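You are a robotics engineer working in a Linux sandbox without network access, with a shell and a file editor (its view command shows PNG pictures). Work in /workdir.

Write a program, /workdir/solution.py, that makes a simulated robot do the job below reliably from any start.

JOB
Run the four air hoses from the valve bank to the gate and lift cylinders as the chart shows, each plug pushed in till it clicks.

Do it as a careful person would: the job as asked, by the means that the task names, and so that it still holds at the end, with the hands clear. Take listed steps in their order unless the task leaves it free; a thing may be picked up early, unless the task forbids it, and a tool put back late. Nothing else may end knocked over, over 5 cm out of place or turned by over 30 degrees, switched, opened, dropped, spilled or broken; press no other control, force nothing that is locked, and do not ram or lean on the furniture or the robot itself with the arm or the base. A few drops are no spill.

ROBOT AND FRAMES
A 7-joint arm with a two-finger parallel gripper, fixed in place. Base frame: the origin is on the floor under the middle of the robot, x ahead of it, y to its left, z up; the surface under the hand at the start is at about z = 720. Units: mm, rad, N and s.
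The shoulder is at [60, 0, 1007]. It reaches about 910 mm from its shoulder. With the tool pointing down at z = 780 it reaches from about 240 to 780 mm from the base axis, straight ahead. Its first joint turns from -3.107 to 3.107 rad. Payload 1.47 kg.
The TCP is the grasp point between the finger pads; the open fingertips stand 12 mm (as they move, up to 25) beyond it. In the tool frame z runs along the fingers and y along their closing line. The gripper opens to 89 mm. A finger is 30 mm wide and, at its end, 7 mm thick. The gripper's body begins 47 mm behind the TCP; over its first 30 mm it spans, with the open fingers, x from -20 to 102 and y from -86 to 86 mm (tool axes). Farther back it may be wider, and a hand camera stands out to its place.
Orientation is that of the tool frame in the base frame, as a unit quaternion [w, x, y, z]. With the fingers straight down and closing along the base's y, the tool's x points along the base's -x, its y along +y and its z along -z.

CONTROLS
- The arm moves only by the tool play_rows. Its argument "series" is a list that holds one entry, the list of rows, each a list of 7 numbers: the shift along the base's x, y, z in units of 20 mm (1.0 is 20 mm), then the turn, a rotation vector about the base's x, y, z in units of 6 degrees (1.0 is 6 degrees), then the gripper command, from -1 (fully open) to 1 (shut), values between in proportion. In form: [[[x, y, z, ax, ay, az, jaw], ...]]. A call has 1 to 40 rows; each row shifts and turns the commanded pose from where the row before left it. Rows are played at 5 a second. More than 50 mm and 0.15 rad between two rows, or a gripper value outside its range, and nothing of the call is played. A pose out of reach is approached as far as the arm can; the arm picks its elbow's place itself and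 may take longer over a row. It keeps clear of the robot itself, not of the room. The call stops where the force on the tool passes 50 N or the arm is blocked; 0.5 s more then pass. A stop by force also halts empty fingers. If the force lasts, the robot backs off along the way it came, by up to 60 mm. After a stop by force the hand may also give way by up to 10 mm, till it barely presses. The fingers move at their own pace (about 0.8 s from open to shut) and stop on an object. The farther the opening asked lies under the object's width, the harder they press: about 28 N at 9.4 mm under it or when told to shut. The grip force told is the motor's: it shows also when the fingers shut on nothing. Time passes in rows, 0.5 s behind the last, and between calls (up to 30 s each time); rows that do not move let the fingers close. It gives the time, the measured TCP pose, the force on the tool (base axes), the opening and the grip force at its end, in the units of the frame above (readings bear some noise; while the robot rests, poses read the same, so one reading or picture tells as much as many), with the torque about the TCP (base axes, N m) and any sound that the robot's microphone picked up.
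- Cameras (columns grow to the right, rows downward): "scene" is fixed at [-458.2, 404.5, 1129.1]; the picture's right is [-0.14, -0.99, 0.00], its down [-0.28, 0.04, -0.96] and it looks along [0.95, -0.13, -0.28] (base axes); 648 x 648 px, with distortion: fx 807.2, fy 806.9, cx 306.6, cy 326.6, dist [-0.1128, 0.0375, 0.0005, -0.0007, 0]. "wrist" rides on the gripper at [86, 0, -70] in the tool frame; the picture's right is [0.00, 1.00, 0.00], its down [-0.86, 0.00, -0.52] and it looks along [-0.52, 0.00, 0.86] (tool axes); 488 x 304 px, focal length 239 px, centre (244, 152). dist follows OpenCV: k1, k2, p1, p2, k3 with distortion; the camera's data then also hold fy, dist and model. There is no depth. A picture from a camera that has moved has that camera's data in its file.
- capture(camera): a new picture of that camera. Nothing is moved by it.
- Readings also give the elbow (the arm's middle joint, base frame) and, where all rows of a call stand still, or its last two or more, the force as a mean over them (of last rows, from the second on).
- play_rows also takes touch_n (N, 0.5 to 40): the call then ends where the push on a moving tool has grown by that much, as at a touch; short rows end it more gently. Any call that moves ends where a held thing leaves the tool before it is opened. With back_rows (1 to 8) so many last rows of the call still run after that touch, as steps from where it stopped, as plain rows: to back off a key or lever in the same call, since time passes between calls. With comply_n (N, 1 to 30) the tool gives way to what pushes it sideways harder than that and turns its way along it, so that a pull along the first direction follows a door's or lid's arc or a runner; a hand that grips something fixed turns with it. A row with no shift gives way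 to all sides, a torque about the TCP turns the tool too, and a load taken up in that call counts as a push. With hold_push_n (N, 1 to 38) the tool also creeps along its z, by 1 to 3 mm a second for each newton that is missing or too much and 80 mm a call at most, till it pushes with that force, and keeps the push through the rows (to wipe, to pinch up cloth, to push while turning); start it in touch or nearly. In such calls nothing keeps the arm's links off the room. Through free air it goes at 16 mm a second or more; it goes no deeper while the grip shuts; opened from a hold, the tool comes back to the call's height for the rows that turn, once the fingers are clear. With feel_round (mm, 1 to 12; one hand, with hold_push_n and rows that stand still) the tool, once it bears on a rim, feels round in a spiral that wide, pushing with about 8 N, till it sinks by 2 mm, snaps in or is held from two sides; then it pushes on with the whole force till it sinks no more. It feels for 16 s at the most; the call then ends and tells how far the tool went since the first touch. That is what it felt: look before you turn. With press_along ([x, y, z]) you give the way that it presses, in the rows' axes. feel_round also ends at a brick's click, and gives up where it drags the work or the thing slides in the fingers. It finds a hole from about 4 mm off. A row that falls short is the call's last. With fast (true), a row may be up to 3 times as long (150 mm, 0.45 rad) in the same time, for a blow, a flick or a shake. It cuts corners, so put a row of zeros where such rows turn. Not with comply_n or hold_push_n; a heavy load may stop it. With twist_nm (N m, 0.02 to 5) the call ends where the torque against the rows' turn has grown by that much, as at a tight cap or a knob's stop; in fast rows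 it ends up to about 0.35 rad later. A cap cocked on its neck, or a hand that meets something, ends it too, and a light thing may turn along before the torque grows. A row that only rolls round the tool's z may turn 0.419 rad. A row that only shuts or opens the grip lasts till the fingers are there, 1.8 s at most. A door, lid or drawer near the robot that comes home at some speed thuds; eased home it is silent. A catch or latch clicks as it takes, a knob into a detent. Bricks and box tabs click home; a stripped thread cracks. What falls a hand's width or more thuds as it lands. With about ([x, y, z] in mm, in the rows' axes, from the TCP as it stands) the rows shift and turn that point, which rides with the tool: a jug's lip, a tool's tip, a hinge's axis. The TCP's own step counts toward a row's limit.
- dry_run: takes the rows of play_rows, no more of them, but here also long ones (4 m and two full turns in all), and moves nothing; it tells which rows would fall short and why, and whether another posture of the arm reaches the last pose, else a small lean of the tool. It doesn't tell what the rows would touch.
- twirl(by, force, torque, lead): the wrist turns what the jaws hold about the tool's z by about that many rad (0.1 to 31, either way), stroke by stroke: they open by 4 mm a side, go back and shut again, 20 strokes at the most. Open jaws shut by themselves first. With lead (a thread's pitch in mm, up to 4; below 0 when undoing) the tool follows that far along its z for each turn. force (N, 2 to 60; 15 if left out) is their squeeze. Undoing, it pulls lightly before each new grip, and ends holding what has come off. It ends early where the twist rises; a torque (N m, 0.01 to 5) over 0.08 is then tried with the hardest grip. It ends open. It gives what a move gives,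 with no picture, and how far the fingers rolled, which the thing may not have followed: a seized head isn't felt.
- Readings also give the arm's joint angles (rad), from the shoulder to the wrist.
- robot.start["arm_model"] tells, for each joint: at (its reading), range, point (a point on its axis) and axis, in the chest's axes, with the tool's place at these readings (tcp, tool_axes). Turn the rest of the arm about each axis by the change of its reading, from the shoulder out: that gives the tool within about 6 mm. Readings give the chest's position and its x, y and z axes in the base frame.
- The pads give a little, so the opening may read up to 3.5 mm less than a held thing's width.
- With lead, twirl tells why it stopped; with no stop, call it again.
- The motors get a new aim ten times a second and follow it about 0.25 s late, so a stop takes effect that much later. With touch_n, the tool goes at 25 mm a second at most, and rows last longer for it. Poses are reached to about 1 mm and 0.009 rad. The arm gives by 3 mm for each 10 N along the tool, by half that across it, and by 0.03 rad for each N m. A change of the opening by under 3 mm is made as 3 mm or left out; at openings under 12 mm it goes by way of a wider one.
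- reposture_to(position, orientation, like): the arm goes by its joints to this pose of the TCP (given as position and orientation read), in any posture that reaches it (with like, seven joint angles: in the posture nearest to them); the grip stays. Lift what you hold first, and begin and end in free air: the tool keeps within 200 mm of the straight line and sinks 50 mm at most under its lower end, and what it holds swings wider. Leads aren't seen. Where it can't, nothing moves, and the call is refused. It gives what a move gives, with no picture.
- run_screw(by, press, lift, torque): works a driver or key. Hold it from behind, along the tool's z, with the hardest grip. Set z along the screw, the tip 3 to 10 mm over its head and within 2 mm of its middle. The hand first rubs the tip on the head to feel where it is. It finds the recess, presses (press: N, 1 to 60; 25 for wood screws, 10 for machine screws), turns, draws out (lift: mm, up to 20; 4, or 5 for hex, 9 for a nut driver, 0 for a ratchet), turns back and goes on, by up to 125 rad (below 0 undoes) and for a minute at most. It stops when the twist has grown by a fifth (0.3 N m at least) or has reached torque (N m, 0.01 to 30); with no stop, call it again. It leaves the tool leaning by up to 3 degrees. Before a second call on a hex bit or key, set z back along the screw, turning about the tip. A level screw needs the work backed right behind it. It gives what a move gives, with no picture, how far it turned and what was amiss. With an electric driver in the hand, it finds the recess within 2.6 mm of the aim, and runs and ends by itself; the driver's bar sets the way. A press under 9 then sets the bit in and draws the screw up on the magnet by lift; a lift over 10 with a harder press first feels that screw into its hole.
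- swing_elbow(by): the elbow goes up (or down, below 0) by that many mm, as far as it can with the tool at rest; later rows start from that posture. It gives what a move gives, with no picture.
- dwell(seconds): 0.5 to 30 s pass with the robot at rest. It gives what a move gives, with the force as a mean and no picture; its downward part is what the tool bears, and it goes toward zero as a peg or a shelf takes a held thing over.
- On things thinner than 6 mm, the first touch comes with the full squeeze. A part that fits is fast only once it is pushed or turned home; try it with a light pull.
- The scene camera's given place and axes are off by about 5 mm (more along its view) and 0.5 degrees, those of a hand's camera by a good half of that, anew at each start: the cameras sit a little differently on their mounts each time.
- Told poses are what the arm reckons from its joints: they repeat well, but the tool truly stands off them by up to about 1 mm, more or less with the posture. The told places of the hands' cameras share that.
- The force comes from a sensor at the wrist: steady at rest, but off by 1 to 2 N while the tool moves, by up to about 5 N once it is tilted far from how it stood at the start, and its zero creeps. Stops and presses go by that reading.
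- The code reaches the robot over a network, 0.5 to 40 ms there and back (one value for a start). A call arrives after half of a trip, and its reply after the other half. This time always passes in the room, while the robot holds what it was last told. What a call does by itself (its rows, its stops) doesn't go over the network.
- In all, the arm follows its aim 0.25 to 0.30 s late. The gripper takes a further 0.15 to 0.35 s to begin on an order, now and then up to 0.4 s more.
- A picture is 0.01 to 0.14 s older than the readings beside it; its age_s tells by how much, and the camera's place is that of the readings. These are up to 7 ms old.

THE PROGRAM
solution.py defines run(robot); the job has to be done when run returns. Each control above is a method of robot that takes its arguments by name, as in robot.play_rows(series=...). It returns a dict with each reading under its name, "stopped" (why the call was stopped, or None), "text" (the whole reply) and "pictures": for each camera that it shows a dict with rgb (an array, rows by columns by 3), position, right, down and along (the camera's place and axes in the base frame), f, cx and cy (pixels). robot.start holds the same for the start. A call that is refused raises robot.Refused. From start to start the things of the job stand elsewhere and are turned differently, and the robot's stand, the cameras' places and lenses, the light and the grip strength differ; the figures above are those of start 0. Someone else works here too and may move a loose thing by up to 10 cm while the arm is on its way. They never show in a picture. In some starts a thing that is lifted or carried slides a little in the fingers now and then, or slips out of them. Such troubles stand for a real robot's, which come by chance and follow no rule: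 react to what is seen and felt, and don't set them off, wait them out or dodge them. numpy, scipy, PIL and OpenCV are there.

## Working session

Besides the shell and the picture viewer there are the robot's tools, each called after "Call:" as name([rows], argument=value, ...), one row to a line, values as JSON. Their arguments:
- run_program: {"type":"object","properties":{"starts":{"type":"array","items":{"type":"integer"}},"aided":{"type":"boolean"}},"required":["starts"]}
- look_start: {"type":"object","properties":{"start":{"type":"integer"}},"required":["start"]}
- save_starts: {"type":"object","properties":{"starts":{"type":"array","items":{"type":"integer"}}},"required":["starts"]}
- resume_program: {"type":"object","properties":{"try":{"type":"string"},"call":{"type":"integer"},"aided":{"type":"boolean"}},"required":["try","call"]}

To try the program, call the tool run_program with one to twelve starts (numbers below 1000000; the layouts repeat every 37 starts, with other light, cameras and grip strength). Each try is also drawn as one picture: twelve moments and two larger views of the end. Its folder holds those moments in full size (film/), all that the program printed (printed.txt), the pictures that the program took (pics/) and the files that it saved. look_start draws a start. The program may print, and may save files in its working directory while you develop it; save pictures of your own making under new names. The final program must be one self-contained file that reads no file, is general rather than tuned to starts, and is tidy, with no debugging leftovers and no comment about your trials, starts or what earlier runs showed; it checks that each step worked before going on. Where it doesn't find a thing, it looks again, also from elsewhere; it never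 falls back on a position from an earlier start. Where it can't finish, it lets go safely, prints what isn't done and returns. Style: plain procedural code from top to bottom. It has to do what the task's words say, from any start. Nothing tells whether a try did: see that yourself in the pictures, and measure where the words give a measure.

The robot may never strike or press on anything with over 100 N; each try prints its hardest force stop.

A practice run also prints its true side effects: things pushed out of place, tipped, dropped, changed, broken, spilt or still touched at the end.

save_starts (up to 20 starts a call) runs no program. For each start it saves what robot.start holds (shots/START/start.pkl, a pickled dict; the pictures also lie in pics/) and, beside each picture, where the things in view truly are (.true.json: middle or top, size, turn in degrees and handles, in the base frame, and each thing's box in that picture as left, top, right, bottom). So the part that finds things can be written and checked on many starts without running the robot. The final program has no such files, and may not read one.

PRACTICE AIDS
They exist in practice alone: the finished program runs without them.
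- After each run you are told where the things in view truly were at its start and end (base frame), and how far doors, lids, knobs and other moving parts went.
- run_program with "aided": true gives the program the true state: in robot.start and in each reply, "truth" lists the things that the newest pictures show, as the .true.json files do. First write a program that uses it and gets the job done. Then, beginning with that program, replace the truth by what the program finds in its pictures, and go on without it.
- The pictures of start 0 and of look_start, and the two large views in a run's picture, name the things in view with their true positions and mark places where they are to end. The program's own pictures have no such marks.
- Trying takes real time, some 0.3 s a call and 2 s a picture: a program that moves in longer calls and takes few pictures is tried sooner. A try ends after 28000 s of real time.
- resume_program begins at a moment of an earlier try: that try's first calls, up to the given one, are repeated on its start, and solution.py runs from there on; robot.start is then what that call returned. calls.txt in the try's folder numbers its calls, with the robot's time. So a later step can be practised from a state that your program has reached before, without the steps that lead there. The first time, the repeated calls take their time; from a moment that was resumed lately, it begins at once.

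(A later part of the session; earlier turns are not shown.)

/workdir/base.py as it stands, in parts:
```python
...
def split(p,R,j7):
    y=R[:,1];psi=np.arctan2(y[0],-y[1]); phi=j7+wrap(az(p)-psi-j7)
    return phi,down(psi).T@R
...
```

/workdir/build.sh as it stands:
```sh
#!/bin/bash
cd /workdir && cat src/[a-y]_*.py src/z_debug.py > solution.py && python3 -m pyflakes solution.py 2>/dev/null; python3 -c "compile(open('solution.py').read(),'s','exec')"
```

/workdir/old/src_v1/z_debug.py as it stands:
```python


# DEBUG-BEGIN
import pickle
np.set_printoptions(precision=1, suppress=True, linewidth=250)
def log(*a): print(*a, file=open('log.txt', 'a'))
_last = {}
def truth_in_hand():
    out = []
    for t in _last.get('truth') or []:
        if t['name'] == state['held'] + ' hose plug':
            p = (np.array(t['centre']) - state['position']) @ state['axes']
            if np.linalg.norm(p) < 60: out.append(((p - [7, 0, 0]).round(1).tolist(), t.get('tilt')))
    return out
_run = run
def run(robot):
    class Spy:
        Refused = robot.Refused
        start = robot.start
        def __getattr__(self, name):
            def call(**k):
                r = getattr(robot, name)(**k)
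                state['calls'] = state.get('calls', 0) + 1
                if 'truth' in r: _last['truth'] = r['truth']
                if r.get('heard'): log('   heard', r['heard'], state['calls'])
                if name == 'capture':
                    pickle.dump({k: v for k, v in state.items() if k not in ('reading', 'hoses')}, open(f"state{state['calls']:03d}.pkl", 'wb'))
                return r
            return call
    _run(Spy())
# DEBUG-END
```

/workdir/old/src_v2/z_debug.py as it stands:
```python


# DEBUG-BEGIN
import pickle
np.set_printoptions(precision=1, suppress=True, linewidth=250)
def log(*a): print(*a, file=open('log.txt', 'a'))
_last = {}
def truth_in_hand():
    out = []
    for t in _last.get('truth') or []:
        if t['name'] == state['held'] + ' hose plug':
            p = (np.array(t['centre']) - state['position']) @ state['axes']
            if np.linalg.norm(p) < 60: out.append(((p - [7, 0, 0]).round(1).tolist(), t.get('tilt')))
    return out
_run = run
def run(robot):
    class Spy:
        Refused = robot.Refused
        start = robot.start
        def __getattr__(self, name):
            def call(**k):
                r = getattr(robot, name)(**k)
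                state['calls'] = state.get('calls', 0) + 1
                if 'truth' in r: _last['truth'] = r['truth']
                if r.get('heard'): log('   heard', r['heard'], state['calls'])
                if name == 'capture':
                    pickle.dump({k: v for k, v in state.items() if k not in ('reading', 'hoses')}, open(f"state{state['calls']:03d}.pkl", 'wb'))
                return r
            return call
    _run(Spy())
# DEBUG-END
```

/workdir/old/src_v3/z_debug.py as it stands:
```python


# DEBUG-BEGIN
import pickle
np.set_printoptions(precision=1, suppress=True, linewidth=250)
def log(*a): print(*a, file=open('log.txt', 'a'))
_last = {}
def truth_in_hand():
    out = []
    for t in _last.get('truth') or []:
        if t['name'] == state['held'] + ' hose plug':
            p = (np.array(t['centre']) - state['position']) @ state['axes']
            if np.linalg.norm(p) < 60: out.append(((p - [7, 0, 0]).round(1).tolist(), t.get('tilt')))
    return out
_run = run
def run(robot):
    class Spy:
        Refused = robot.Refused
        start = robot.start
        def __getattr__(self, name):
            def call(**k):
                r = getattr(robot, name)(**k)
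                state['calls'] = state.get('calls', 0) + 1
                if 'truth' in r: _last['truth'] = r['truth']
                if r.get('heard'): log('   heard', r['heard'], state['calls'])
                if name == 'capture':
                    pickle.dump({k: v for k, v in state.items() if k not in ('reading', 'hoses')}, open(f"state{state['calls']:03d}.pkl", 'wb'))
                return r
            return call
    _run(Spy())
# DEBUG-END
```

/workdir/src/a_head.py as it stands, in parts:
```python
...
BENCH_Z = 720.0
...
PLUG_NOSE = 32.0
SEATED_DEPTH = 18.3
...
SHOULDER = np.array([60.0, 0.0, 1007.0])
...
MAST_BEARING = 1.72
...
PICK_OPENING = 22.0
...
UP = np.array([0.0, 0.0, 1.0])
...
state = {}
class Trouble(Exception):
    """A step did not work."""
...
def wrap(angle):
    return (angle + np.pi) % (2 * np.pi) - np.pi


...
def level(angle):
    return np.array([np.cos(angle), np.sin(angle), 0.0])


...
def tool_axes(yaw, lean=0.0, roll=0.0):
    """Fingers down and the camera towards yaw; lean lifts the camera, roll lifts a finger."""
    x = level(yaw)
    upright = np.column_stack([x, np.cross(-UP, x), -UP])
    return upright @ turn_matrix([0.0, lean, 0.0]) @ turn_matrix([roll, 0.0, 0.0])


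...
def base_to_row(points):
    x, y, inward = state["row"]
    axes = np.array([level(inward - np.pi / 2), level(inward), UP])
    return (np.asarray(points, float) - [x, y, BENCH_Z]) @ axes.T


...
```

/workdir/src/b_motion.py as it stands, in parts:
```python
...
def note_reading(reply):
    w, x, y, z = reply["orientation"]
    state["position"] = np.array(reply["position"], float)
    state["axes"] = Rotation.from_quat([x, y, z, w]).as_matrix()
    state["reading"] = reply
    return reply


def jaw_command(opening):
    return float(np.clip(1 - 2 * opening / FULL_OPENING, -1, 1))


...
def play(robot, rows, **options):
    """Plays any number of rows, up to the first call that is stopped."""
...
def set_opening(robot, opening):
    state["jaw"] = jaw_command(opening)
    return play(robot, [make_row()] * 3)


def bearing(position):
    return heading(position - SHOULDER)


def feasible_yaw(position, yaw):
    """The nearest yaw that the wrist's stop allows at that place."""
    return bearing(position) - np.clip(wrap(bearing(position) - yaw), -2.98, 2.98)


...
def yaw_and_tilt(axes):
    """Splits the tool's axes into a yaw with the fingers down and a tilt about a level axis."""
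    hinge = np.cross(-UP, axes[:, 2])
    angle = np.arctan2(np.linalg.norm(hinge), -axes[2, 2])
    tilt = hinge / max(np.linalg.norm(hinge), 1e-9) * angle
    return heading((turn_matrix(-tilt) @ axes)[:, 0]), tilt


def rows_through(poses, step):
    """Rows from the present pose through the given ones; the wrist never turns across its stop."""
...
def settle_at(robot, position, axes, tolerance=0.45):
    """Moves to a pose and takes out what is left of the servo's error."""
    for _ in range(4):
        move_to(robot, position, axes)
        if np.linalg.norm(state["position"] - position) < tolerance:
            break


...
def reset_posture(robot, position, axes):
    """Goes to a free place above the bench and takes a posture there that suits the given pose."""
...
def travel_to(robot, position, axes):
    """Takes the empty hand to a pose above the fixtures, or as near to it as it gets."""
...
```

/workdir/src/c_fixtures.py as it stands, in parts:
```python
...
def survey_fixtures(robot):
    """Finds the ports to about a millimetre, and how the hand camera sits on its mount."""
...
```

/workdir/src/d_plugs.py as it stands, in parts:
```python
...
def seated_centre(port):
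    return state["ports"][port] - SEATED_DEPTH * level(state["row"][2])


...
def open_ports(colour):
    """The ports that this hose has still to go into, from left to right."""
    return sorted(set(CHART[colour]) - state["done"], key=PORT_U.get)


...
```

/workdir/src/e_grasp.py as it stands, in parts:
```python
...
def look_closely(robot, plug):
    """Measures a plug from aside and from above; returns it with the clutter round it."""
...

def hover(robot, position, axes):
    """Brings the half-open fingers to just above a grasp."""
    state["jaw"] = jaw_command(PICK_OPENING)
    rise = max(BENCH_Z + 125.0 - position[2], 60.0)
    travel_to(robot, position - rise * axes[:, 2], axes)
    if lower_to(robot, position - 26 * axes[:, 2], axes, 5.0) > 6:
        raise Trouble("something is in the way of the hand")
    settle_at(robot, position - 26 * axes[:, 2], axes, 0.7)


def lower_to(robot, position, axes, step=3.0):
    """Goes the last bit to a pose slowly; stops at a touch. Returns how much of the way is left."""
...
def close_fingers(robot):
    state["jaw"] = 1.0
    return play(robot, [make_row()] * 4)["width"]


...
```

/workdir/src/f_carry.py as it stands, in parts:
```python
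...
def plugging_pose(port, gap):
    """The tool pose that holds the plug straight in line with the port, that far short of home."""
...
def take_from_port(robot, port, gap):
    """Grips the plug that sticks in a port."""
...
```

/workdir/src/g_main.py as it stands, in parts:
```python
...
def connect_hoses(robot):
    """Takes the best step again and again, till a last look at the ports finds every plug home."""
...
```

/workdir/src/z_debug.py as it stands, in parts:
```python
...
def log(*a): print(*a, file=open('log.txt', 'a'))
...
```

Call:
resume_program(try="038_start213", call=271)

```text
start 213: the program ran to its end; ended at 488 s after 30 calls; force stops 0; side effects: none; picture: runs/040_start213/film.png
truly, at the start (base frame, mm): red air hose middle [311.0, 541.0, 724.0]; red hose plug middle [53.0, 536.0, 728.0], turned -125.0 degrees; red hose plug middle [569.0, 545.0, 728.0], turned -114.0 degrees; blue air hose middle [276.0, 343.0, 725.0]; blue hose plug middle [25.0, 292.0, 728.0], turned 96.0 degrees; blue hose plug middle [526.0, 404.0, 728.0], turned -79.0 degrees; yellow air hose middle [216.0, 585.0, 724.0]; yellow hose plug middle [-40.0, 553.0, 728.0], turned -100.0 degrees; yellow hose plug middle [472.0, 616.0, 728.0], turned -155.0 degrees; green air hose middle [228.0, 368.0, 724.0]; green hose plug middle [-30.0, 372.0, 728.0], turned 142.0 degrees; green hose plug middle [485.0, 351.0, 728.0], turned -102.0 degrees
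truly, at the end (base frame, mm): red air hose middle [311.0, 541.0, 724.0]; red hose plug middle [53.0, 536.0, 728.0], turned -125.0 degrees; red hose plug middle [569.0, 545.0, 728.0], turned -114.0 degrees; blue air hose middle [371.0, 327.0, 743.0]; blue hose plug middle [217.0, 439.0, 762.0], turned 0.0 degrees; blue hose plug middle [530.0, 439.0, 762.0], turned -166.0 degrees; yellow air hose middle [94.0, 327.0, 734.0]; yellow hose plug middle [-140.0, 380.0, 728.0], turned 64.0 degrees; yellow hose plug middle [263.0, 439.0, 762.0], turned -4.0 degrees; green air hose middle [363.0, 308.0, 739.0]; green hose plug middle [309.0, 439.0, 762.0], turned -5.0 degrees; green hose plug middle [440.0, 439.0, 762.0], turned -5.0 degrees
[1.098, 0.25, 0.052, 2.066, -0.056, 0.918, -0.374]
yellow connect {'colour': 'yellow', 'centre': array([-135.29,  376.98,  728.  ]), 'axis': array([-0.91,  0.42,  0.  ]), 'quality': np.float64(1.4820438263238687), 'grip cost': np.float64(0.0)}
{'colour': 'yellow', 'centre': array([-133.78,  376.48,  728.  ]), 'axis': array([-0.91,  0.42, -0.  ]), 'quality': np.float64(1.9501878619684763), 'match': np.float64(0.8835613432972141)} [-131.97  375.63  745.5 ] [[-0.91, 0.42, 0.0], [0.42, 0.91, -0.0], [-0.0, 0.0, -1.0]] [1.183, -0.258, 0.738, 2.648, 0.649, 0.604, -1.311]
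time: 487.7
position: [-116.9, 369.1, 847.0]
orientation: [-0.039, 0.215, 0.976, 0.009]
wrist_force: [-0.4, 0.2, 0.1]
moment: [-0.01, -0.06, -0.02]
width: 22.0
grip_force: 0.1
joint angles: [1.473, -0.051, 0.529, 2.489, 0.129, 0.639, -0.806]
elbow: [37.1, 33.0, 1302.0]
out of reach, approached as far as the arm can: row 3 (row 3: the arm would meet the robot's body; short by 17.0 mm and 0.07 rad)
joints allow a turn about the tool's z of: [0.0, -2.269]
chest position: [-0.1, -0.0, 1007.1]
chest axes: [[1.0, 0.0, 0.0], [0.0, 1.0, 0.0], [0.0, 0.0, 1.0]]
[15.07 -6.53  2.  ] [0.035, 0.072, 0.005]
direct would fall short: row 3, 4, 5, 6, 7, 8, 9, 10, 11, 12, 13, 14, 15, 16 (row 3: the arm would meet the robot's body; short by 5.0 mm and 0.0 rad; another posture of the arm reaches the last pose)
late would fall short: row 4, 5, 6, 7, 8, 9, 10, 11, 12, 13, 14, 15, 16, 17, 18, 19, 20, 21, 22, 23 (row 4: the arm would meet the robot's body; short by 5.0 mm and 0.0 rad; another posture of the arm reaches the last pose)
```

```bash
cd /workdir && cat > solution.py <<'E'
E
cat > body.py <<'E'
state.update(jaw=jaw_command(22))
note_reading(robot.start)
position=np.array([-131.97,375.63,745.5]); axes=tool_axes(np.arctan2(.42,-.91))
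for by in (-10,-20,-30,-40,-50):
    note_reading(robot.swing_elbow(by=by))
    r=state["reading"];print(by,r["joint angles"],r["elbow"],r["text"].split("\n")[8:10])
    d=robot.dry_run(series=[rows_through([(position - 26 * axes[:, 2], axes),(position,axes)], 8.0)])
    print("   ",d["text"][-150:], {k:v for k,v in d.items() if k not in("text","pictures")})
E
cat src/[a-y]_*.py | grep -v '# DEBUG$' > solution.py; (echo; echo "def run(robot):"; echo "    np.set_printoptions(precision=2, suppress=True)"; sed 's/^/    /' body.py) >> solution.py
```

```text
(no output)
```

Call:
resume_program(try="038_start213", call=286)

```text
start 213: the program ran to its end; ended at 463 s after 10 calls; force stops 0; side effects: none; picture: runs/041_start213/film.png
truly, at the start (base frame, mm): red air hose middle [311.0, 541.0, 724.0]; red hose plug middle [53.0, 536.0, 728.0], turned -125.0 degrees; red hose plug middle [569.0, 545.0, 728.0], turned -114.0 degrees; blue air hose middle [276.0, 343.0, 725.0]; blue hose plug middle [25.0, 292.0, 728.0], turned 96.0 degrees; blue hose plug middle [526.0, 404.0, 728.0], turned -79.0 degrees; yellow air hose middle [216.0, 585.0, 724.0]; yellow hose plug middle [-40.0, 553.0, 728.0], turned -100.0 degrees; yellow hose plug middle [472.0, 616.0, 728.0], turned -155.0 degrees; green air hose middle [228.0, 368.0, 724.0]; green hose plug middle [-30.0, 372.0, 728.0], turned 142.0 degrees; green hose plug middle [485.0, 351.0, 728.0], turned -102.0 degrees
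truly, at the end (base frame, mm): red air hose middle [311.0, 541.0, 724.0]; red hose plug middle [53.0, 536.0, 728.0], turned -125.0 degrees; red hose plug middle [569.0, 545.0, 728.0], turned -114.0 degrees; blue air hose middle [371.0, 327.0, 743.0]; blue hose plug middle [217.0, 439.0, 762.0], turned 0.0 degrees; blue hose plug middle [530.0, 439.0, 762.0], turned -166.0 degrees; yellow air hose middle [94.0, 327.0, 734.0]; yellow hose plug middle [-140.0, 380.0, 728.0], turned 64.0 degrees; yellow hose plug middle [263.0, 439.0, 762.0], turned -4.0 degrees; green air hose middle [363.0, 308.0, 739.0]; green hose plug middle [309.0, 439.0, 762.0], turned -5.0 degrees; green hose plug middle [440.0, 439.0, 762.0], turned -5.0 degrees
, 1301.8] ['elbow: [38.0, 32.9, 1301.8]', 'chest position: [-0.1, -0.0, 1007.1]']
    , 4, 5, 6, 7, 8, 9, 10, 12 (row 2: the arm would meet the robot's body; short by 8.0 mm and 0.0 rad; another posture of the arm reaches the last pose) {'stopped': None, 'would fall short': "row 2, 3, 4, 5, 6, 7, 8, 9, 10, 12 (row 2: the arm would meet the robot's body; short by 8.0 mm and 0.0 rad; another posture of the arm reaches the last pose)"}
-20 [1.552, -0.051, 0.45, 2.492, 0.122, 0.641, -0.796] [38.0, 32.9, 1301.8] ['elbow: [38.0, 32.9, 1301.8]', 'chest position: [-0.1, -0.0, 1007.1]']
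    , 4, 5, 6, 7, 8, 9, 10, 12 (row 2: the arm would meet the robot's body; short by 8.0 mm and 0.0 rad; another posture of the arm reaches the last pose) {'stopped': None, 'would fall short': "row 2, 3, 4, 5, 6, 7, 8, 9, 10, 12 (row 2: the arm would meet the robot's body; short by 8.0 mm and 0.0 rad; another posture of the arm reaches the last pose)"}
-30 [1.552, -0.051, 0.45, 2.492, 0.122, 0.641, -0.796] [38.0, 32.9, 1301.8] ['elbow: [38.0, 32.9, 1301.8]', 'out of reach, approached as far as the arm can: row 1']
    , 4, 5, 6, 7, 8, 9, 10, 12 (row 2: the arm would meet the robot's body; short by 8.0 mm and 0.0 rad; another posture of the arm reaches the last pose) {'stopped': None, 'would fall short': "row 2, 3, 4, 5, 6, 7, 8, 9, 10, 12 (row 2: the arm would meet the robot's body; short by 8.0 mm and 0.0 rad; another posture of the arm reaches the last pose)"}
-40 [1.552, -0.051, 0.45, 2.492, 0.122, 0.641, -0.796] [38.0, 32.9, 1301.8] ['elbow: [38.0, 32.9, 1301.8]', 'out of reach, approached as far as the arm can: row 1']
    , 4, 5, 6, 7, 8, 9, 10, 12 (row 2: the arm would meet the robot's body; short by 8.0 mm and 0.0 rad; another posture of the arm reaches the last pose) {'stopped': None, 'would fall short': "row 2, 3, 4, 5, 6, 7, 8, 9, 10, 12 (row 2: the arm would meet the robot's body; short by 8.0 mm and 0.0 rad; another posture of the arm reaches the last pose)"}
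-50 [1.552, -0.051, 0.45, 2.492, 0.122, 0.641, -0.796] [38.0, 32.9, 1301.8] ['elbow: [38.0, 32.9, 1301.8]', 'out of reach, approached as far as the arm can: row 1']
    , 4, 5, 6, 7, 8, 9, 10, 12 (row 2: the arm would meet the robot's body; short by 8.0 mm and 0.0 rad; another posture of the arm reaches the last pose) {'stopped': None, 'would fall short': "row 2, 3, 4, 5, 6, 7, 8, 9, 10, 12 (row 2: the arm would meet the robot's body; short by 8.0 mm and 0.0 rad; another posture of the arm reaches the last pose)"}
```

```bash
cd /workdir && cat > body.py <<'E'
state.update(jaw=jaw_command(22))
note_reading(robot.start)
position=np.array([-131.97,375.63,745.5]); axes=tool_axes(np.arctan2(.42,-.91))
print(robot.start.get("arm_model"))
for swivel in (0.3,0.7,1.0,1.3,1.6,-0.7):
    angle = min(bearing(position), MAST_BEARING - 0.2)
    way = SHOULDER * [1, 1, 0] + 520.0 * level(angle) + (BENCH_Z + 250.0) * UP
    yaw = feasible_yaw(way, yaw_and_tilt(axes)[0])
    play(robot, rows_through([(way, tool_axes(yaw))], 36.0))
    like = [angle - 0.75 * swivel, 0.3, swivel, 1.6, -0.2 * swivel, 1.3, wrap(angle - yaw)]
    x, y, z, w = Rotation.from_matrix(tool_axes(yaw)).as_quat()
    try: note_reading(robot.reposture_to(position=[float(v) for v in way], orientation=[float(v) for v in (w, x, y, z)], like=[float(v) for v in like]))
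    except robot.Refused as e: print(e)
    r=state["reading"];print(swivel,r["joint angles"],r["elbow"])
    r=play(robot,rows_through([(position - 100 * axes[:, 2], axes)],36.))
    print("    ",r["joint angles"],r["elbow"],r["position"],r["stopped"],[l for l in r["text"].split("\n") if "reach" in l])
    d=robot.dry_run(series=[rows_through([(position - 26 * axes[:, 2], axes),(position,axes)], 8.0)])
    print("    ",d["text"][-150:])
E
cat src/[a-y]_*.py | grep -v '# DEBUG$' > solution.py; (echo; echo "def run(robot):"; echo "    np.set_printoptions(precision=2, suppress=True)"; sed 's/^/    /' body.py) >> solution.py
```

```text
(no output)
```

Call:
resume_program(try="038_start213", call=286)

```text
start 213: the program ran to its end; ended at 502 s after 24 calls; force stops 0; side effects: none; picture: runs/042_start213/film.png
truly, at the start (base frame, mm): red air hose middle [311.0, 541.0, 724.0]; red hose plug middle [53.0, 536.0, 728.0], turned -125.0 degrees; red hose plug middle [569.0, 545.0, 728.0], turned -114.0 degrees; blue air hose middle [276.0, 343.0, 725.0]; blue hose plug middle [25.0, 292.0, 728.0], turned 96.0 degrees; blue hose plug middle [526.0, 404.0, 728.0], turned -79.0 degrees; yellow air hose middle [216.0, 585.0, 724.0]; yellow hose plug middle [-40.0, 553.0, 728.0], turned -100.0 degrees; yellow hose plug middle [472.0, 616.0, 728.0], turned -155.0 degrees; green air hose middle [228.0, 368.0, 724.0]; green hose plug middle [-30.0, 372.0, 728.0], turned 142.0 degrees; green hose plug middle [485.0, 351.0, 728.0], turned -102.0 degrees
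truly, at the end (base frame, mm): red air hose middle [311.0, 541.0, 724.0]; red hose plug middle [53.0, 536.0, 728.0], turned -125.0 degrees; red hose plug middle [569.0, 545.0, 728.0], turned -114.0 degrees; blue air hose middle [371.0, 327.0, 743.0]; blue hose plug middle [217.0, 439.0, 762.0], turned 0.0 degrees; blue hose plug middle [530.0, 439.0, 762.0], turned -166.0 degrees; yellow air hose middle [94.0, 327.0, 734.0]; yellow hose plug middle [-140.0, 380.0, 728.0], turned 64.0 degrees; yellow hose plug middle [263.0, 439.0, 762.0], turned -4.0 degrees; green air hose middle [363.0, 308.0, 739.0]; green hose plug middle [309.0, 439.0, 762.0], turned -5.0 degrees; green hose plug middle [440.0, 439.0, 762.0], turned -5.0 degrees
{'at': [1.1788, -0.60004, -0.55676, 2.1581, -0.30369, 1.51285, -2.41885], 'range': [[-3.05433, 3.05433], [-2.02458, 2.05949], [-3.05433, 3.05433], [-0.05236, 3.15905], [-3.05433, 3.05433], [-1.65806, 3.10669], [-3.05433, 3.05433]], 'point': [[60.0, 0.0, 0.0], [60.0, 0.0, 0.0], [-3.2, -152.9, 241.8], [36.5, -129.5, 267.0], [311.5, 82.1, 320.9], [311.5, 82.1, 320.9], [368.5, 132.3, 223.8]], 'axis': [[0.0, 0.0, 1.0], [-0.9241, 0.3821, 0.0], [-0.2157, -0.5218, 0.8253], [-0.6179, 0.7274, 0.2984], [0.7489, 0.6601, -0.0582], [-0.6612, 0.7502, -0.0001], [-0.0002, -0.0003, -1.0]], 'slides': [False, False, False, False, False, False, False], 'tcp': [368.5, 132.2, 74.1], 'tool_axes': [[-1.0, 0.0003, 0.0002], [0.0003, 1.0, -0.0003], [-0.0002, -0.0003, -1.0]]}
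0.3 [1.292, 0.169, 0.244, 1.831, -0.038, 1.147, -1.161] [74.8, 98.9, 1287.1]
     [0.941, 0.066, 1.101, 2.389, -0.094, 0.726, -0.599] [48.0, 62.1, 1298.0] [-130.6, 375.7, 845.6] None []
     every row is in reach
0.7 [1.04, 0.19, 0.52, 1.827, -0.103, 1.154, -1.117] [88.0, 100.1, 1285.9]
     [0.941, 0.072, 1.101, 2.384, -0.098, 0.728, -0.593] [47.9, 62.8, 1298.0] [-131.2, 376.8, 846.0] None []
     every row is in reach
1.0 [0.728, 0.241, 0.871, 1.831, -0.201, 1.159, -1.044] [110.1, 98.0, 1283.0]
     [0.937, 0.07, 1.105, 2.386, -0.096, 0.726, -0.597] [47.9, 62.9, 1297.8] [-131.3, 377.0, 846.2] None []
     every row is in reach
1.3 [0.543, 0.333, 1.105, 1.815, -0.321, 1.192, -0.962] [137.1, 101.1, 1276.1]
     [0.724, 0.127, 1.323, 2.389, -0.192, 0.728, -0.522] [64.0, 70.9, 1296.0] [-132.5, 375.1, 844.6] None []
     every row is in reach
1.6 [0.435, 0.442, 1.276, 1.808, -0.447, 1.234, -0.866] [165.0, 104.0, 1265.0]
     [0.628, 0.218, 1.421, 2.379, -0.321, 0.756, -0.426] [87.0, 84.0, 1291.0] [-131.7, 376.2, 845.5] None []
     every row is in reach
-0.7 [2.037, 0.192, -0.559, 1.827, 0.11, 1.155, -1.267] [40.2, 102.0, 1286.1]
     [0.991, 0.061, 1.051, 2.393, -0.082, 0.717, -0.606] [45.9, 62.0, 1298.0] [-131.3, 376.2, 845.2] None []
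     every row is in reach
```

```bash
cd /workdir && sed -n 85,100p src/e_grasp.py && python3 - <<'E'
p='src/e_grasp.py';s=open(p).read()
old=s[s.index('def hover('):s.index('    if lower_to(robot, position - 26')]
new='''def hover(robot, position, axes):
    """Brings the half-open fingers to just above a grasp, in a posture of the arm that reaches it."""
    state["jaw"] = jaw_command(PICK_OPENING)
    above = position - max(BENCH_Z + 125.0 - position[2], 60.0) * axes[:, 2]
    travel_to(robot, above, axes)
    if "fall short" in robot.dry_run(series=[rows_through([(position, axes)], 10.0)[:40]])["text"]:
        log('   heard REPOSTURE')  # DEBUG
        reset_posture(robot, above, axes)
        travel_to(robot, above, axes)
'''
open(p,'w').write(s.replace(old,new))
E
cat > body.py <<'E'
state.clear()
state.update(jaw=-1.0, mount=np.zeros(6), held=None, tries={}, misses=[])
state.update(clicked=set(), unchecked=[], done=set(), caught=set())
note_reading(robot.start)
survey_fixtures(robot)
state["done"]={"valve 2","lift B","valve 4","lift A","valve 3"}; state["clicked"]=set(state["done"])
connect_hoses(robot)
print(sorted(state["done"]))
E
cat src/[a-y]_*.py > solution.py; (echo; echo "def run(robot):";  sed 's/^/    /' body.py; cat src/z_debug.py) >> solution.py
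```

```text
    return all_points(points, others)


def hover(robot, position, axes):
    """Brings the half-open fingers to just above a grasp."""
    state["jaw"] = jaw_command(PICK_OPENING)
    rise = max(BENCH_Z + 125.0 - position[2], 60.0)
    travel_to(robot, position - rise * axes[:, 2], axes)
    if lower_to(robot, position - 26 * axes[:, 2], axes, 5.0) > 6:
        raise Trouble("something is in the way of the hand")
    settle_at(robot, position - 26 * axes[:, 2], axes, 0.7)


def lower_to(robot, position, axes, step=3.0):
    """Goes the last bit to a pose slowly; stops at a touch. Returns how much of the way is left."""
    for _ in range(4):
```

Call:
resume_program(try="038_start213", call=271)

```text
start 213: the program ran to its end; ended at 2791 s after 1564 calls; force stops 1, the hardest at 69 N; side effects: air green hose a on the floor; air green hose b on the floor; picture: runs/043_start213/film.png
truly, at the start (base frame, mm): red air hose middle [311.0, 541.0, 724.0]; red hose plug middle [53.0, 536.0, 728.0], turned -125.0 degrees; red hose plug middle [569.0, 545.0, 728.0], turned -114.0 degrees; blue air hose middle [276.0, 343.0, 725.0]; blue hose plug middle [25.0, 292.0, 728.0], turned 96.0 degrees; blue hose plug middle [526.0, 404.0, 728.0], turned -79.0 degrees; yellow air hose middle [216.0, 585.0, 724.0]; yellow hose plug middle [-40.0, 553.0, 728.0], turned -100.0 degrees; yellow hose plug middle [472.0, 616.0, 728.0], turned -155.0 degrees; green air hose middle [228.0, 368.0, 724.0]; green hose plug middle [-30.0, 372.0, 728.0], turned 142.0 degrees; green hose plug middle [485.0, 351.0, 728.0], turned -102.0 degrees
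truly, at the end (base frame, mm): red air hose middle [101.0, 308.0, 762.0]; red hose plug middle [40.0, 439.0, 762.0], turned 38.0 degrees; red hose plug middle [171.0, 438.0, 762.0], turned -177.0 degrees; blue air hose middle [332.0, 340.0, 740.0]; blue hose plug middle [132.0, 414.0, 729.0], turned 18.0 degrees; blue hose plug middle [530.0, 439.0, 762.0], turned 1.0 degrees; yellow air hose middle [106.0, 330.0, 760.0]; yellow hose plug middle [-50.0, 438.0, 762.0], turned 4.0 degrees; yellow hose plug middle [263.0, 437.0, 762.0], turned -2.0 degrees; green air hose middle [328.0, 213.0, 6.0]
pped in row 4: the held thing left the tool; the commanded pose is now the measured one).
Looking again: the hand fell 228 mm short (stopped in row 17: the held thing left the tool; the commanded pose is now the measured one).
Looking again: the hand fell 101 mm short (stopped in row 8: the held thing left the tool; the commanded pose is now the measured one).
Looking again: the hand fell 234 mm short (stopped in row 16: the held thing left the tool; the commanded pose is now the measured one).
Looking again: something is in the way of the blue plug.
Looking again: the hand fell 78 mm short (out of reach).
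Looking again: the hand fell 18 mm short (stopped in row 11: the held thing left the tool; the commanded pose is now the measured one).
Looking again: the hand fell 14 mm short (stopped in row 9: the held thing left the tool; the commanded pose is now the measured one).
Looking again: the hand fell 11 mm short (out of reach).
Laying down: the hand fell 38 mm short (stopped in row 1: the held thing left the tool; the commanded pose is now the measured one).
Looking again: the hand fell 76 mm short (out of reach).
Laying down: the hand fell 77 mm short (out of reach).
Looking again: the hose lies clear nowhere.
Looking again: something is in the way of the blue plug.
Looking again: the hose lies clear nowhere.
Looking again: the grip on the blue plug is not clean.
Looking again: the hand fell 25 mm short (out of reach).
Looking again: the hose lies clear nowhere.
Looking again: the hand fell 97 mm short (stopped in row 8: the held thing left the tool; the commanded pose is now the measured one).
Looking again: the hand fell 78 mm short (stopped in row 8: the held thing left the tool; the commanded pose is now the measured one).
Looking again: the hand fell 252 mm short (stopped in row 18: the held thing left the tool; the commanded pose is now the measured one).
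Looking again: the hand fell 98 mm short (stopped in row 8: the held thing left the tool; the commanded pose is now the measured one).
Looking again: the hand fell 234 mm short (stopped in row 18: the held thing left the tool; the commanded pose is now the measured one).
Looking again: the hose lies clear nowhere.
Looking again: the hand fell 75 mm short (stopped in row 7: the force on the tool passed its limit at 69 N (the readings are from after the stop); the commanded pose is now the measured one).
Laying down: the hand fell 6 mm short (out of reach).
['gate A', 'gate B', 'valve 1', 'valve 3']
```

```bash
cd /workdir && head -c 9000 runs/043_start213/log.txt | cut -c1-200; echo; head -8 runs/043_start213/printed.txt | cut -c1-200
```

```text
   reset [ 1.   0.3  0.7  1.6 -0.1  1.3 -2.7] [ 0.8  0.2  0.8  1.8 -0.2  1.2 -2.6]
fit 23 20 [0, 1, 2, 6, 8, 9, 10, 11] [238.8 449.2   1.6  -0.1  -0.4   6.1   1.7  -1.3   1.9  -0.5] [-0.3 -0.   0.1] 1.4758823201213467
steps [(0, 'y', 'connect', [-374.0, -72.0]), (70, 'y', 'start_over', None), (160, 'r', 'pull_clear', None)]
=== connect yellow 475.3 21
   reset [ 1.   0.3  0.7  1.6 -0.1  1.3 -1.2] [ 1.   0.2  0.6  1.8 -0.1  1.2 -1.1]
close yellow [-371.8  -72.7    7.4] [155.1  -4.7] 0.87
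   heard REPOSTURE
   reset [ 1.   0.3  0.7  1.6 -0.1  1.3 -1.2] [ 1.1  0.2  0.5  1.8 -0.1  1.1 -1.1]
hover [-0.2 -0.2  0. ] -0.7 0.87
grip [ 1.4  0.2 17.3] 15.7 [-0.4, 0.5, 0.4]
   push gate A 10.8 [6.4 1.  0.9] [ 0.7 -0.4  0.3] None 16.1
   heard snap 46
   push gate A -1.4 [20.   2.5 -2. ] [ 0.1 -0.6 -0.7] snap 16.1
   gap gate A [ 0.7  0.1 -0. ] 0.93
   reset [ 1.   0.3  0.7  1.6 -0.1  1.3 -0.1] [ 1.1  0.2  0.5  1.8 -0.1  1.2  0. ]
steps [(160, 'r', 'pull_clear', None)]
   reset [ 1.   0.3  0.7  1.6 -0.1  1.3 -0.1] [ 1.   0.2  0.5  1.8 -0.1  1.1  0. ]
steps [(109, 'r', 'draw', [-179.0, 86.0]), (140, 'r', 'lay_out', [-179.0, 86.0]), (160, 'r', 'pull_clear', [-179.0, 86.0]), (160, 'r', 'pull_clear', [324.0, 95.0])]
=== draw red 544.5 68
close red [-178.7   86.7    6.7] [-178.4   -4. ] 0.94
hover [-0.4  0.1 -0. ] 0.0 0.91
grip [ 1.4 -0.4 21. ] 16.1 [-0.5, 0.7, -0.1]
   put down -490.0 -80.0
   reset [ 1.1  0.3  0.   1.6 -0.   1.3 -0.5] [ 1.   0.2  0.1  1.8 -0.   1.1 -0.5]
steps [(65, 'r', 'lay_out', [-505.0, -82.0]), (90, 'r', 'pull_clear', [-505.0, -82.0])]
   reset [ 1.   0.3  0.7  1.6 -0.1  1.3 -0.1] [ 1.   0.2  0.5  1.8 -0.1  1.2  0. ]
steps [(30, 'r', 'connect', [-69.0, 140.0]), (38, 'r', 'connect', [-69.0, 140.0]), (65, 'r', 'lay_out', [-505.0, -82.0]), (65, 'r', 'lay_out', [-69.0, 140.0])]
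=== connect red 599.8 103
close red [-67.7 139.3  11.5] [ 19.9 -16.6] 0.98
hover [-0.6 -0.4  0.2] -0.2 0.9
grip [ 2.5 -0.4 17.3] 15.7 [-0.3, 0.7, 0.4]
   push valve 1 13.1 [ 3.6 -0.1  0.2] [ 0.2 -0.2  0.5] None 16.1
   heard snap 123
   push valve 1 0.8 [17.1  1.  -1.3] [-0.6  0.1  0.7] snap 15.7
   gap valve 1 [ 0.2  0.3 -0. ] 0.97
   reset [ 1.   0.3  0.7  1.6 -0.1  1.3 -0.1] [ 1.1  0.2  0.5  1.8 -0.1  1.2  0. ]
steps [(5, 'r', 'connect', [-470.0, -82.0]), (70, 'r', 'start_over', None)]
=== connect red 653.3 137
   reset [ 1.   0.3  0.7  1.6 -0.1  1.3 -1.2] [ 1.   0.2  0.5  1.8 -0.1  1.2 -1.1]
close red [-467.4  -82.3    7.7] [156.2  -2.8] 0.94
   reset [ 1.   0.3  0.7  1.6 -0.1  1.3 -1.2] [ 1.1  0.2  0.5  1.8 -0.1  1.2 -1.1]
hover [-0.2 -0.1  0. ] -0.4 0.89
grip [ 1.6  0.4 17.8] 16.1 [-0.5, 0.5, -0.1]
   push gate B 10.4 [7.1 0.4 0.7] [-0.   0.2  0.7] None 16.1
   heard snap 162
   push gate B -1.9 [20.7  0.4 -2. ] [-1.  -0.4 -0. ] snap 16.1
   gap gate B [ 0.   0.3 -0. ] 0.98
   reset [ 1.   0.3  0.7  1.6 -0.1  1.3 -0.1] [ 1.   0.2  0.5  1.8 -0.1  1.2  0. ]
   gap gate A [ 0.9 -0.  -0. ] 0.91
   gap gate B [ 0.3  0.4 -0. ] 0.98
   gap valve 1 [ 0.2  0.4 -0. ] 0.98
   gap valve 2 [ 0.5  0.5 -0. ] 0.99
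   gap valve 3 [ 0.3  0.5 -0. ] 0.93
   gap valve 4 [ 0.5  0.7 -0. ] 0.96
   gap lift A [-5.9 -1.3 -0. ] 0.96
   gap lift B [-6.2 -1.2  0. ] 1.01
   reset [ 1.   0.3  0.7  1.6 -0.1  1.3 -0.1] [ 1.1  0.2  0.5  1.8 -0.1  1.2  0. ]
steps [(8, 'b', 'connect', [298.0, -16.0]), (8, 'g', 'connect', [200.0, -16.0]), (70, 'b', 'start_over', None), (70, 'g', 'start_over', None)]
=== connect blue 725.5 186
close blue [290.  -17.9  41.6] [90.1 -4.1] 0.97
hover [ 3.3 -0.4 -0.2] -0.5 0.88
grip [ 2.  -1.  17.7] 16.1 [2.4, 0.2, 0.2]
TROUBLE the hand fell 26 mm short (out of reach) 742.5 198 None [290.7 -17.   66.8] [ 0.9  0.8 -0.2  1.3  0.1  1.  -0.8]
   reset [ 1.   0.3  0.7  1.6 -0.1  1.3 -0.1] [ 1.1  0.2  0.5  1.8 -0.1  1.2  0. ]
steps [(8, 'g', 'connect', [200.0, -16.0]), (38, 'b', 'connect', [298.0, -17.0]), (70, 'b', 'start_over', None), (70, 'g', 'start_over', None)]
=== connect green 758.0 209
close green [200.1 -17.8  41.4] [89.4 -1.2] 0.89
hover [-6.7  0.1  0.1] 0.7 0.47
grip [ 2.  -0.2 17.3] 16.1 [0.4, 0.2, -0.1]
   stop stopped in row 3: the held thing left the tool; the commanded pose is now the measured one 222
TROUBLE the green hose slipped out 775.8 222 stopped in row 3: the held thing left the tool; the commanded pose is now the measured one [200.2 -24.7  93.2] [ 0.5  0.6  0.4  1.8 -0.3  0.9 -0.5]
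steps [(38, 'b', 'connect', [298.0, -17.0]), (38, 'g', 'connect', [200.0, -18.0]), (70, 'b', 'start_over', None), (70, 'g', 'start_over', None)]
=== connect blue 786.6 231
close blue [289.5 -19.2  41.4] [90.1 -5.2] 0.98
hover [ 2.9  0.5 -0.3] -1.8 0.88
grip [ 2.3 -1.  17.6] 15.7 [2.4, 0.5, 1.1]
TROUBLE the hand fell 26 mm short (out of reach) 805.6 243 None [290.3 -18.5  67.3] [ 0.7  0.8  0.1  1.3 -0.2  1.1 -0.7]
steps [(38, 'g', 'connect', [201.0, -17.0]), (68, 'b', 'connect', [298.0, -18.0]), (70, 'b', 'start_over', None), (70, 'g', 'start_over', None)]
=== connect green 818.5 252
close green [200.3 -19.4  41.1] [90.  -2.5] 0.92
   reset [ 0.8  0.3  0.   1.6 -0.   1.3 -0.7] [ 0.8  0.2  0.   1.8 -0.   1.1 -0.7]
hover [-7.7  0.   0.3] 1.4 0.51
grip [ 1.8 -0.3 17.3] 15.7 [-0.4, 0.2, 0.4]
   stop stopped in row 3: the held thing left the tool; the commanded pose is now the measured one 268
TROUBLE the green hose slipped out 841.4 268 stopped in row 3: the held thing left the tool; the commanded pose is now the measured one [200.4 -25.9  93.7] [ 0.8  0.5  0.1  1.8 -0.1  0.9 -0.7]
   reset [ 1.   0.3  0.7  1.6 -0.1  1.3 -0.1] [ 1.   0.2  0.5  1.8 -0.1  1.2  0. ]
steps [(68, 'b', 'connect', [298.0, -18.0]), (68, 'g', 'connect', [200.0, -19.0]), (70, 'b', 'start_over', None), (70, 'g', 'start_over', None)]
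steps [(68, 'b', 'connect', [298.0, -18.0]), (68, 'g', 'connect', [200.0, -19.0]), (70, 'b', 'start_over', None), (70, 'g', 'start_over', None)]
=== connect blue 863.0 285
close blue [288.9 -20.7  39.3] [90.3 -6.5] 0.98
hover [ 1.6  0.5 -0.2] -0.2 0.89
grip [ 2.  -1.4 16.8] 16.1 [2.1, 2.0, -0.1]
TROUBLE the hand fell 22 mm short (out of reach) 880.8 300 None [290.4 -21.9  70.9] [ 0.8  0.8  0.   1.3 -0.1  1.1 -0.7]
   stop stopped in row 2: the held thing left the tool; the commanded pose is now the measured one 301
steps [(68, 'g', 'connect', [200.0, -19.0]), (70, 'b', 'start_over', None), (70, 'g', 'start_over', None), (93, 'b', 'connect', [298.0, -19.0])]
   reset [ 1.2  0.3  0.   1.6 -0.   1.3 -0.3] [ 1.2  0.2  0.   1.8 -0.   1.2 -0.3]
steps [(68, 'g', 'connect', [200.0, -19.0]), (70, 'b', 'start_over', None), (70, 'g', 'start_over', None), (93, 'b', 'connect', [298.0, -19.0])]
=== connect green 903.7 318
close green [200.3 -20.4  41.1] [89.7 -2.4] 0.92
hover [-7.1 -0.   0.3] 1.8 0.54
grip [ 2.1 -0.3 18. ] 16.1 [1.8, 0.4, 0.1]
   stop stopped in row 3: the held thing left the tool; the commanded pose is now the measured one 330
TROUBLE the green hose slipped out 920.3 330 stopped in row 3: the held thing left the tool; the commanded pose is now the measured one [199.1 -27.   94.4] [ 1.   0.5 -0.1  1.8  0.1  0.9 -0.8]
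   reset [ 1.   0.3  0.7  1.6 -0.1  1.3 -0.1] [ 1.1  0.2  0.5  1.8 -0.1  1.2  0. ]
steps [(70, 'b', 'start_over', None), (70, 'g', 'start_over', None), (93, 'b', 'connect', [298.0, -19.0]), (93, 'g', 'connect', [200.0, -20.0])]
steps [(70, 'b', 'start_over', None), (70, 'g', 'start_over', None), (93, 'b', 'connect', [298.0, -19.0]), (93, 'g', 'connect', [200.0, -20.0])]
=== start_over blue 941.1 347
   gap valve 2 [0.3 0.3 0. ] 1.0
   heard pop 356
   stop stopped in row 18: the held thing left the tool; the commanded pose is now the measured on 358
   heard thud 358
TROUBLE the hand fell 180 mm short (stopped in row 18: the held thing left the tool; the commanded pose is now the measured one) 961.4 358 stopped in row 18: the held thing left the tool; the commande
steps [(65, 'b', 'pull_clear', [-2.0, -28.0]), (65, 'b', 'pull_clear', [298.0, -22.0]), (70, 'g', 'start_over', None), (70, 'b', 'draw', [-2.0, -28.0])]
steps [(65, 'b', 'pull_clear', [-2.0, -28.0]), (65, 'b', 'pull_clear', [298.0, -22.0]), (70, 'g', 'start_over', None), (70, 'b', 'draw', [-2.0, -28.0])]
=== pull_clear blue 979.2 372
   put down -28.289334350031606 -76.0
   reset [ 1.   0.3  0.7  1.6 -0.1  1.3 -0.1] [ 1.1  0.2  0.5  1.8 -0.1  1.1  0. ]
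steps [(21, 'b', 'draw_further', [-138.0, -32.0]), (42, 'b', 'lay_out', [-138.0, -32.0]), (70, 'g', 'start_over', None), (85, 'b', 'pull_clear', [-138.0, -32.0])]
=== draw_further blue 1018.6 398
   reset [ 0.9  0.3  0.7  1.6 -0.1  1.3 -1.3] [ 0.9  0.2  0.6  1.8 -0.1  1.2 -1.2]
close blue [-137.9  -31.    10.7] [153.3 -11.8] 0.98
hover [-0.3  0.1 -0. ] -1.1 0.97
grip [ 6.5  0.6 18.5] 16.1 [-0.5, 0.9, 0.1]
   put down -147.0 -126.0
steps [(39, 'b', 'draw_further', [-146.0, -129.0]), (40, 'b', 'lay_out', [-146.0, -129.0]), (70, 'g', 'start_over', None), (85, 'b', 'pull_clear', [-146.0, -129.0])]
=== draw_further blue 1057.2 424
   reset [ 0.9  0.3  0.7  1.

Looking again: the hand fell 26 mm short (out of reach).
Looking again: the green hose slipped out.
Looking again: the hand fell 26 mm short (out of reach).
Looking again: the green hose slipped out.
Looking again: the hand fell 22 mm short (out of reach).
Laying down: the hand fell 20 mm short (stopped in row 2: the held thing left the tool; the commanded pose is now the measured one).
Looking again: the green hose slipped out.
Looking again: the hand fell 180 mm short (stopped in row 18: the held thing left the tool; the commanded pose is now the measured one).
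```

```bash
cd /workdir && grep -n "def measure_gaps" -A48 src/f_*.py | cut -c1-170; grep -n "def grip_plug" -A14 src/g_*.py
```

```text
172:def measure_gaps(robot, ports):
173-    """Looks down on neighbouring ports: how far each one's plug is from home; None if it has none."""
174-    inward = state["row"][2]
175-    middle = np.mean([seated_centre(port) for port in ports], axis=0)
176-    camera = look_down_on(robot, middle - 8.0 * level(inward), 190.0, inward)
177-    gaps = {}
178-    for port in ports:
179-        expected = dict(colour=colour_at(port), centre=seated_centre(port) - 2 * level(inward), axis=level(inward))
180-        plug = fit_plug([camera], expected, [5, 5, 1e-3, 0.05, 1e-5])
181-        offset = base_to_row(plug["centre"]) - base_to_row(seated_centre(port))
182-        gaps[port] = -offset[1] if plug["match"] > 0.35 and abs(offset[0]) < 4 and offset[1] > -14 else None
183-        log("   gap", port, offset, round(plug["match"], 2))  # DEBUG
184-    return gaps
185-
186-
187-def take_from_port(robot, port, gap):
188-    """Grips the plug that sticks in a port."""
189-    state.update({"grip": np.array([3.0, 0.0, FINGERTIP - 7.0]), "grip pitch": 0.0})
190-    position, axes = plugging_pose(port, gap)
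191-    hover(robot, position, axes)
192-    if lower_to(robot, position, axes) > 4.5:
193-        raise Trouble(f"something is in the way at {port}")
194-    state["held"] = colour_at(port)
195-    close_fingers(robot)
196-    if not holds_plug():
197-        raise Trouble(f"the grip on the plug in {port} is not clean")
198-
199-
200-def check_ports(robot, ports):
201-    """A port is done if its plug has clicked and is seen to sit home. One that sticks out is pushed again."""
202-    for port, gap in measure_gaps(robot, ports).items():
203-        state["done"].discard(port)
204-        if gap is not None and gap <= HOME_TOLERANCE and port in state["clicked"]:
205-            state["done"].add(port)
206-        elif gap is not None:
207-            state["unchecked"].append(port)
208-            take_from_port(robot, port, gap)
209-            if not push_till_click(robot, port, 3, 36):
210-                push_home(robot, port)
211-            let_go(robot)
212-
213-
3:def grip_plug(robot, plug):
4-    """Looks closely at a loose plug, takes it and lifts it. Till that has worked, it counts as a miss."""
5-    state["misses"].append(plug)
6-    plug, clutter = look_closely(robot, plug)
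7-    grasp = plan_grasp(plug, clutter)
8-    if grasp is None:
9-        raise Trouble(f"there is no room for the fingers at the {plug['colour']} plug")
10-    take_plug(robot, plug, grasp)
11-    lift_off(robot)
12-    state["misses"].pop()
13-
14-
15-def connect(robot, colour, plug):
16-    """Puts the plug into its port, or at least lays it where it can be gripped better."""
17-    port = open_ports(colour)[-1]
```

```bash
cd /workdir && python3 - <<'E'
import glob
def sub(g,a,b):
    p,=glob.glob(g);s=open(p).read();assert s.count(a)==1,a;open(p,'w').write(s.replace(a,b))
sub('src/f_*.py','abs(offset[0]) < 4 and','abs(offset[0]) < 9 and')
sub('src/f_*.py','''            state["unchecked"].append(port)
            take_from_port(robot, port, gap)
''','''            take_from_port(robot, port, gap)
            state["unchecked"].append(port)
''')
sub('src/g_*.py','''    plug, clutter = look_closely(robot, plug)
    grasp''','''    plug, clutter = look_closely(robot, plug)
    for port in open_ports(plug["colour"]):
        u, n, z = base_to_row(plug["centre"]) - base_to_row(seated_centre(port))
        if np.hypot(u, z) < 9 and abs(n) < 12:
            state["unchecked"].append(port)
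            raise Trouble(f"the {plug['colour']} plug sticks in {port}")
    grasp''')
E
cat src/[a-y]_*.py > solution.py; (echo; echo "def run(robot):";  sed 's/^/    /' body.py; cat src/z_debug.py) >> solution.py
```

```text
(no output)
```

Call:
resume_program(try="038_start213", call=271)

```text
start 213: the program ran to its end; ended at 737 s after 185 calls; force stops 0; side effects: none; picture: runs/044_start213/film.png
truly, at the start (base frame, mm): red air hose middle [311.0, 541.0, 724.0]; red hose plug middle [53.0, 536.0, 728.0], turned -125.0 degrees; red hose plug middle [569.0, 545.0, 728.0], turned -114.0 degrees; blue air hose middle [276.0, 343.0, 725.0]; blue hose plug middle [25.0, 292.0, 728.0], turned 96.0 degrees; blue hose plug middle [526.0, 404.0, 728.0], turned -79.0 degrees; yellow air hose middle [216.0, 585.0, 724.0]; yellow hose plug middle [-40.0, 553.0, 728.0], turned -100.0 degrees; yellow hose plug middle [472.0, 616.0, 728.0], turned -155.0 degrees; green air hose middle [228.0, 368.0, 724.0]; green hose plug middle [-30.0, 372.0, 728.0], turned 142.0 degrees; green hose plug middle [485.0, 351.0, 728.0], turned -102.0 degrees
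truly, at the end (base frame, mm): red air hose middle [99.0, 307.0, 740.0]; red hose plug middle [40.0, 439.0, 762.0], turned -9.0 degrees; red hose plug middle [171.0, 439.0, 762.0], turned -178.0 degrees; blue air hose middle [371.0, 327.0, 743.0]; blue hose plug middle [217.0, 439.0, 762.0], turned 1.0 degrees; blue hose plug middle [530.0, 439.0, 762.0], turned -162.0 degrees; yellow air hose middle [103.0, 328.0, 741.0]; yellow hose plug middle [-50.0, 439.0, 762.0], turned 1.0 degrees; yellow hose plug middle [263.0, 439.0, 762.0], turned -3.0 degrees; green air hose middle [363.0, 308.0, 739.0]; green hose plug middle [309.0, 439.0, 762.0], turned -5.0 degrees; green hose plug middle [440.0, 439.0, 762.0], turned -6.0 degrees
['gate A', 'gate B', 'lift A', 'lift B', 'valve 1', 'valve 2', 'valve 3', 'valve 4']
```

```bash
cd /workdir && ./build.sh && cat >> solution.py <<'E'

_push_home, _measure_gaps, _n = push_home, measure_gaps, dict(p=0, m=0)
def push_home(robot, port):
    _n['p'] += 1
    if _n['p'] in (2, 4, 7):
        settle_at(robot, *plugging_pose(port, PLUG_NOSE - SEATED_DEPTH + (1.0 if _n['p'] != 4 else 4.0)))
        log('   heard DROPPED AT', port); set_opening(robot, 26); close_fingers(robot)
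    return _push_home(robot, port)
def measure_gaps(robot, ports):
    gaps = _measure_gaps(robot, ports); _n['m'] += 1
    if _n['m'] in (4, 10):
        log('   heard BLIND', ports); gaps = {p: None for p in gaps}
    return gaps
E
cat sumr.sh
```

```text
#!/bin/bash
# summary of a run's logs
for d in runs/$1_*; do echo "## ${d#*start}: $(tail -1 $d/printed.txt | cut -c1-150) resets $(grep -c reset $d/log.txt)"; grep -h "===\|TROUBLE\|short\|heard [^s]\|   stop" $d/log.txt | python3 -c "
import sys,re
o=[]
for l in sys.stdin:
    w=l.split()
    if w[0]=='===': o.append({'connect':'c','draw':'d','draw_further':'df'}.get(w[1],w[1])+w[2][0].upper()+w[4])
    elif w[0]=='TROUBLE': o.append('!'+re.sub(r'\bthe ','',' '.join(l.split('[')[0].split()[1:]))[:90]+'!')
    else: o.append('<'+' '.join(w)[:70]+'>')
print(' '.join(o))"; done
```

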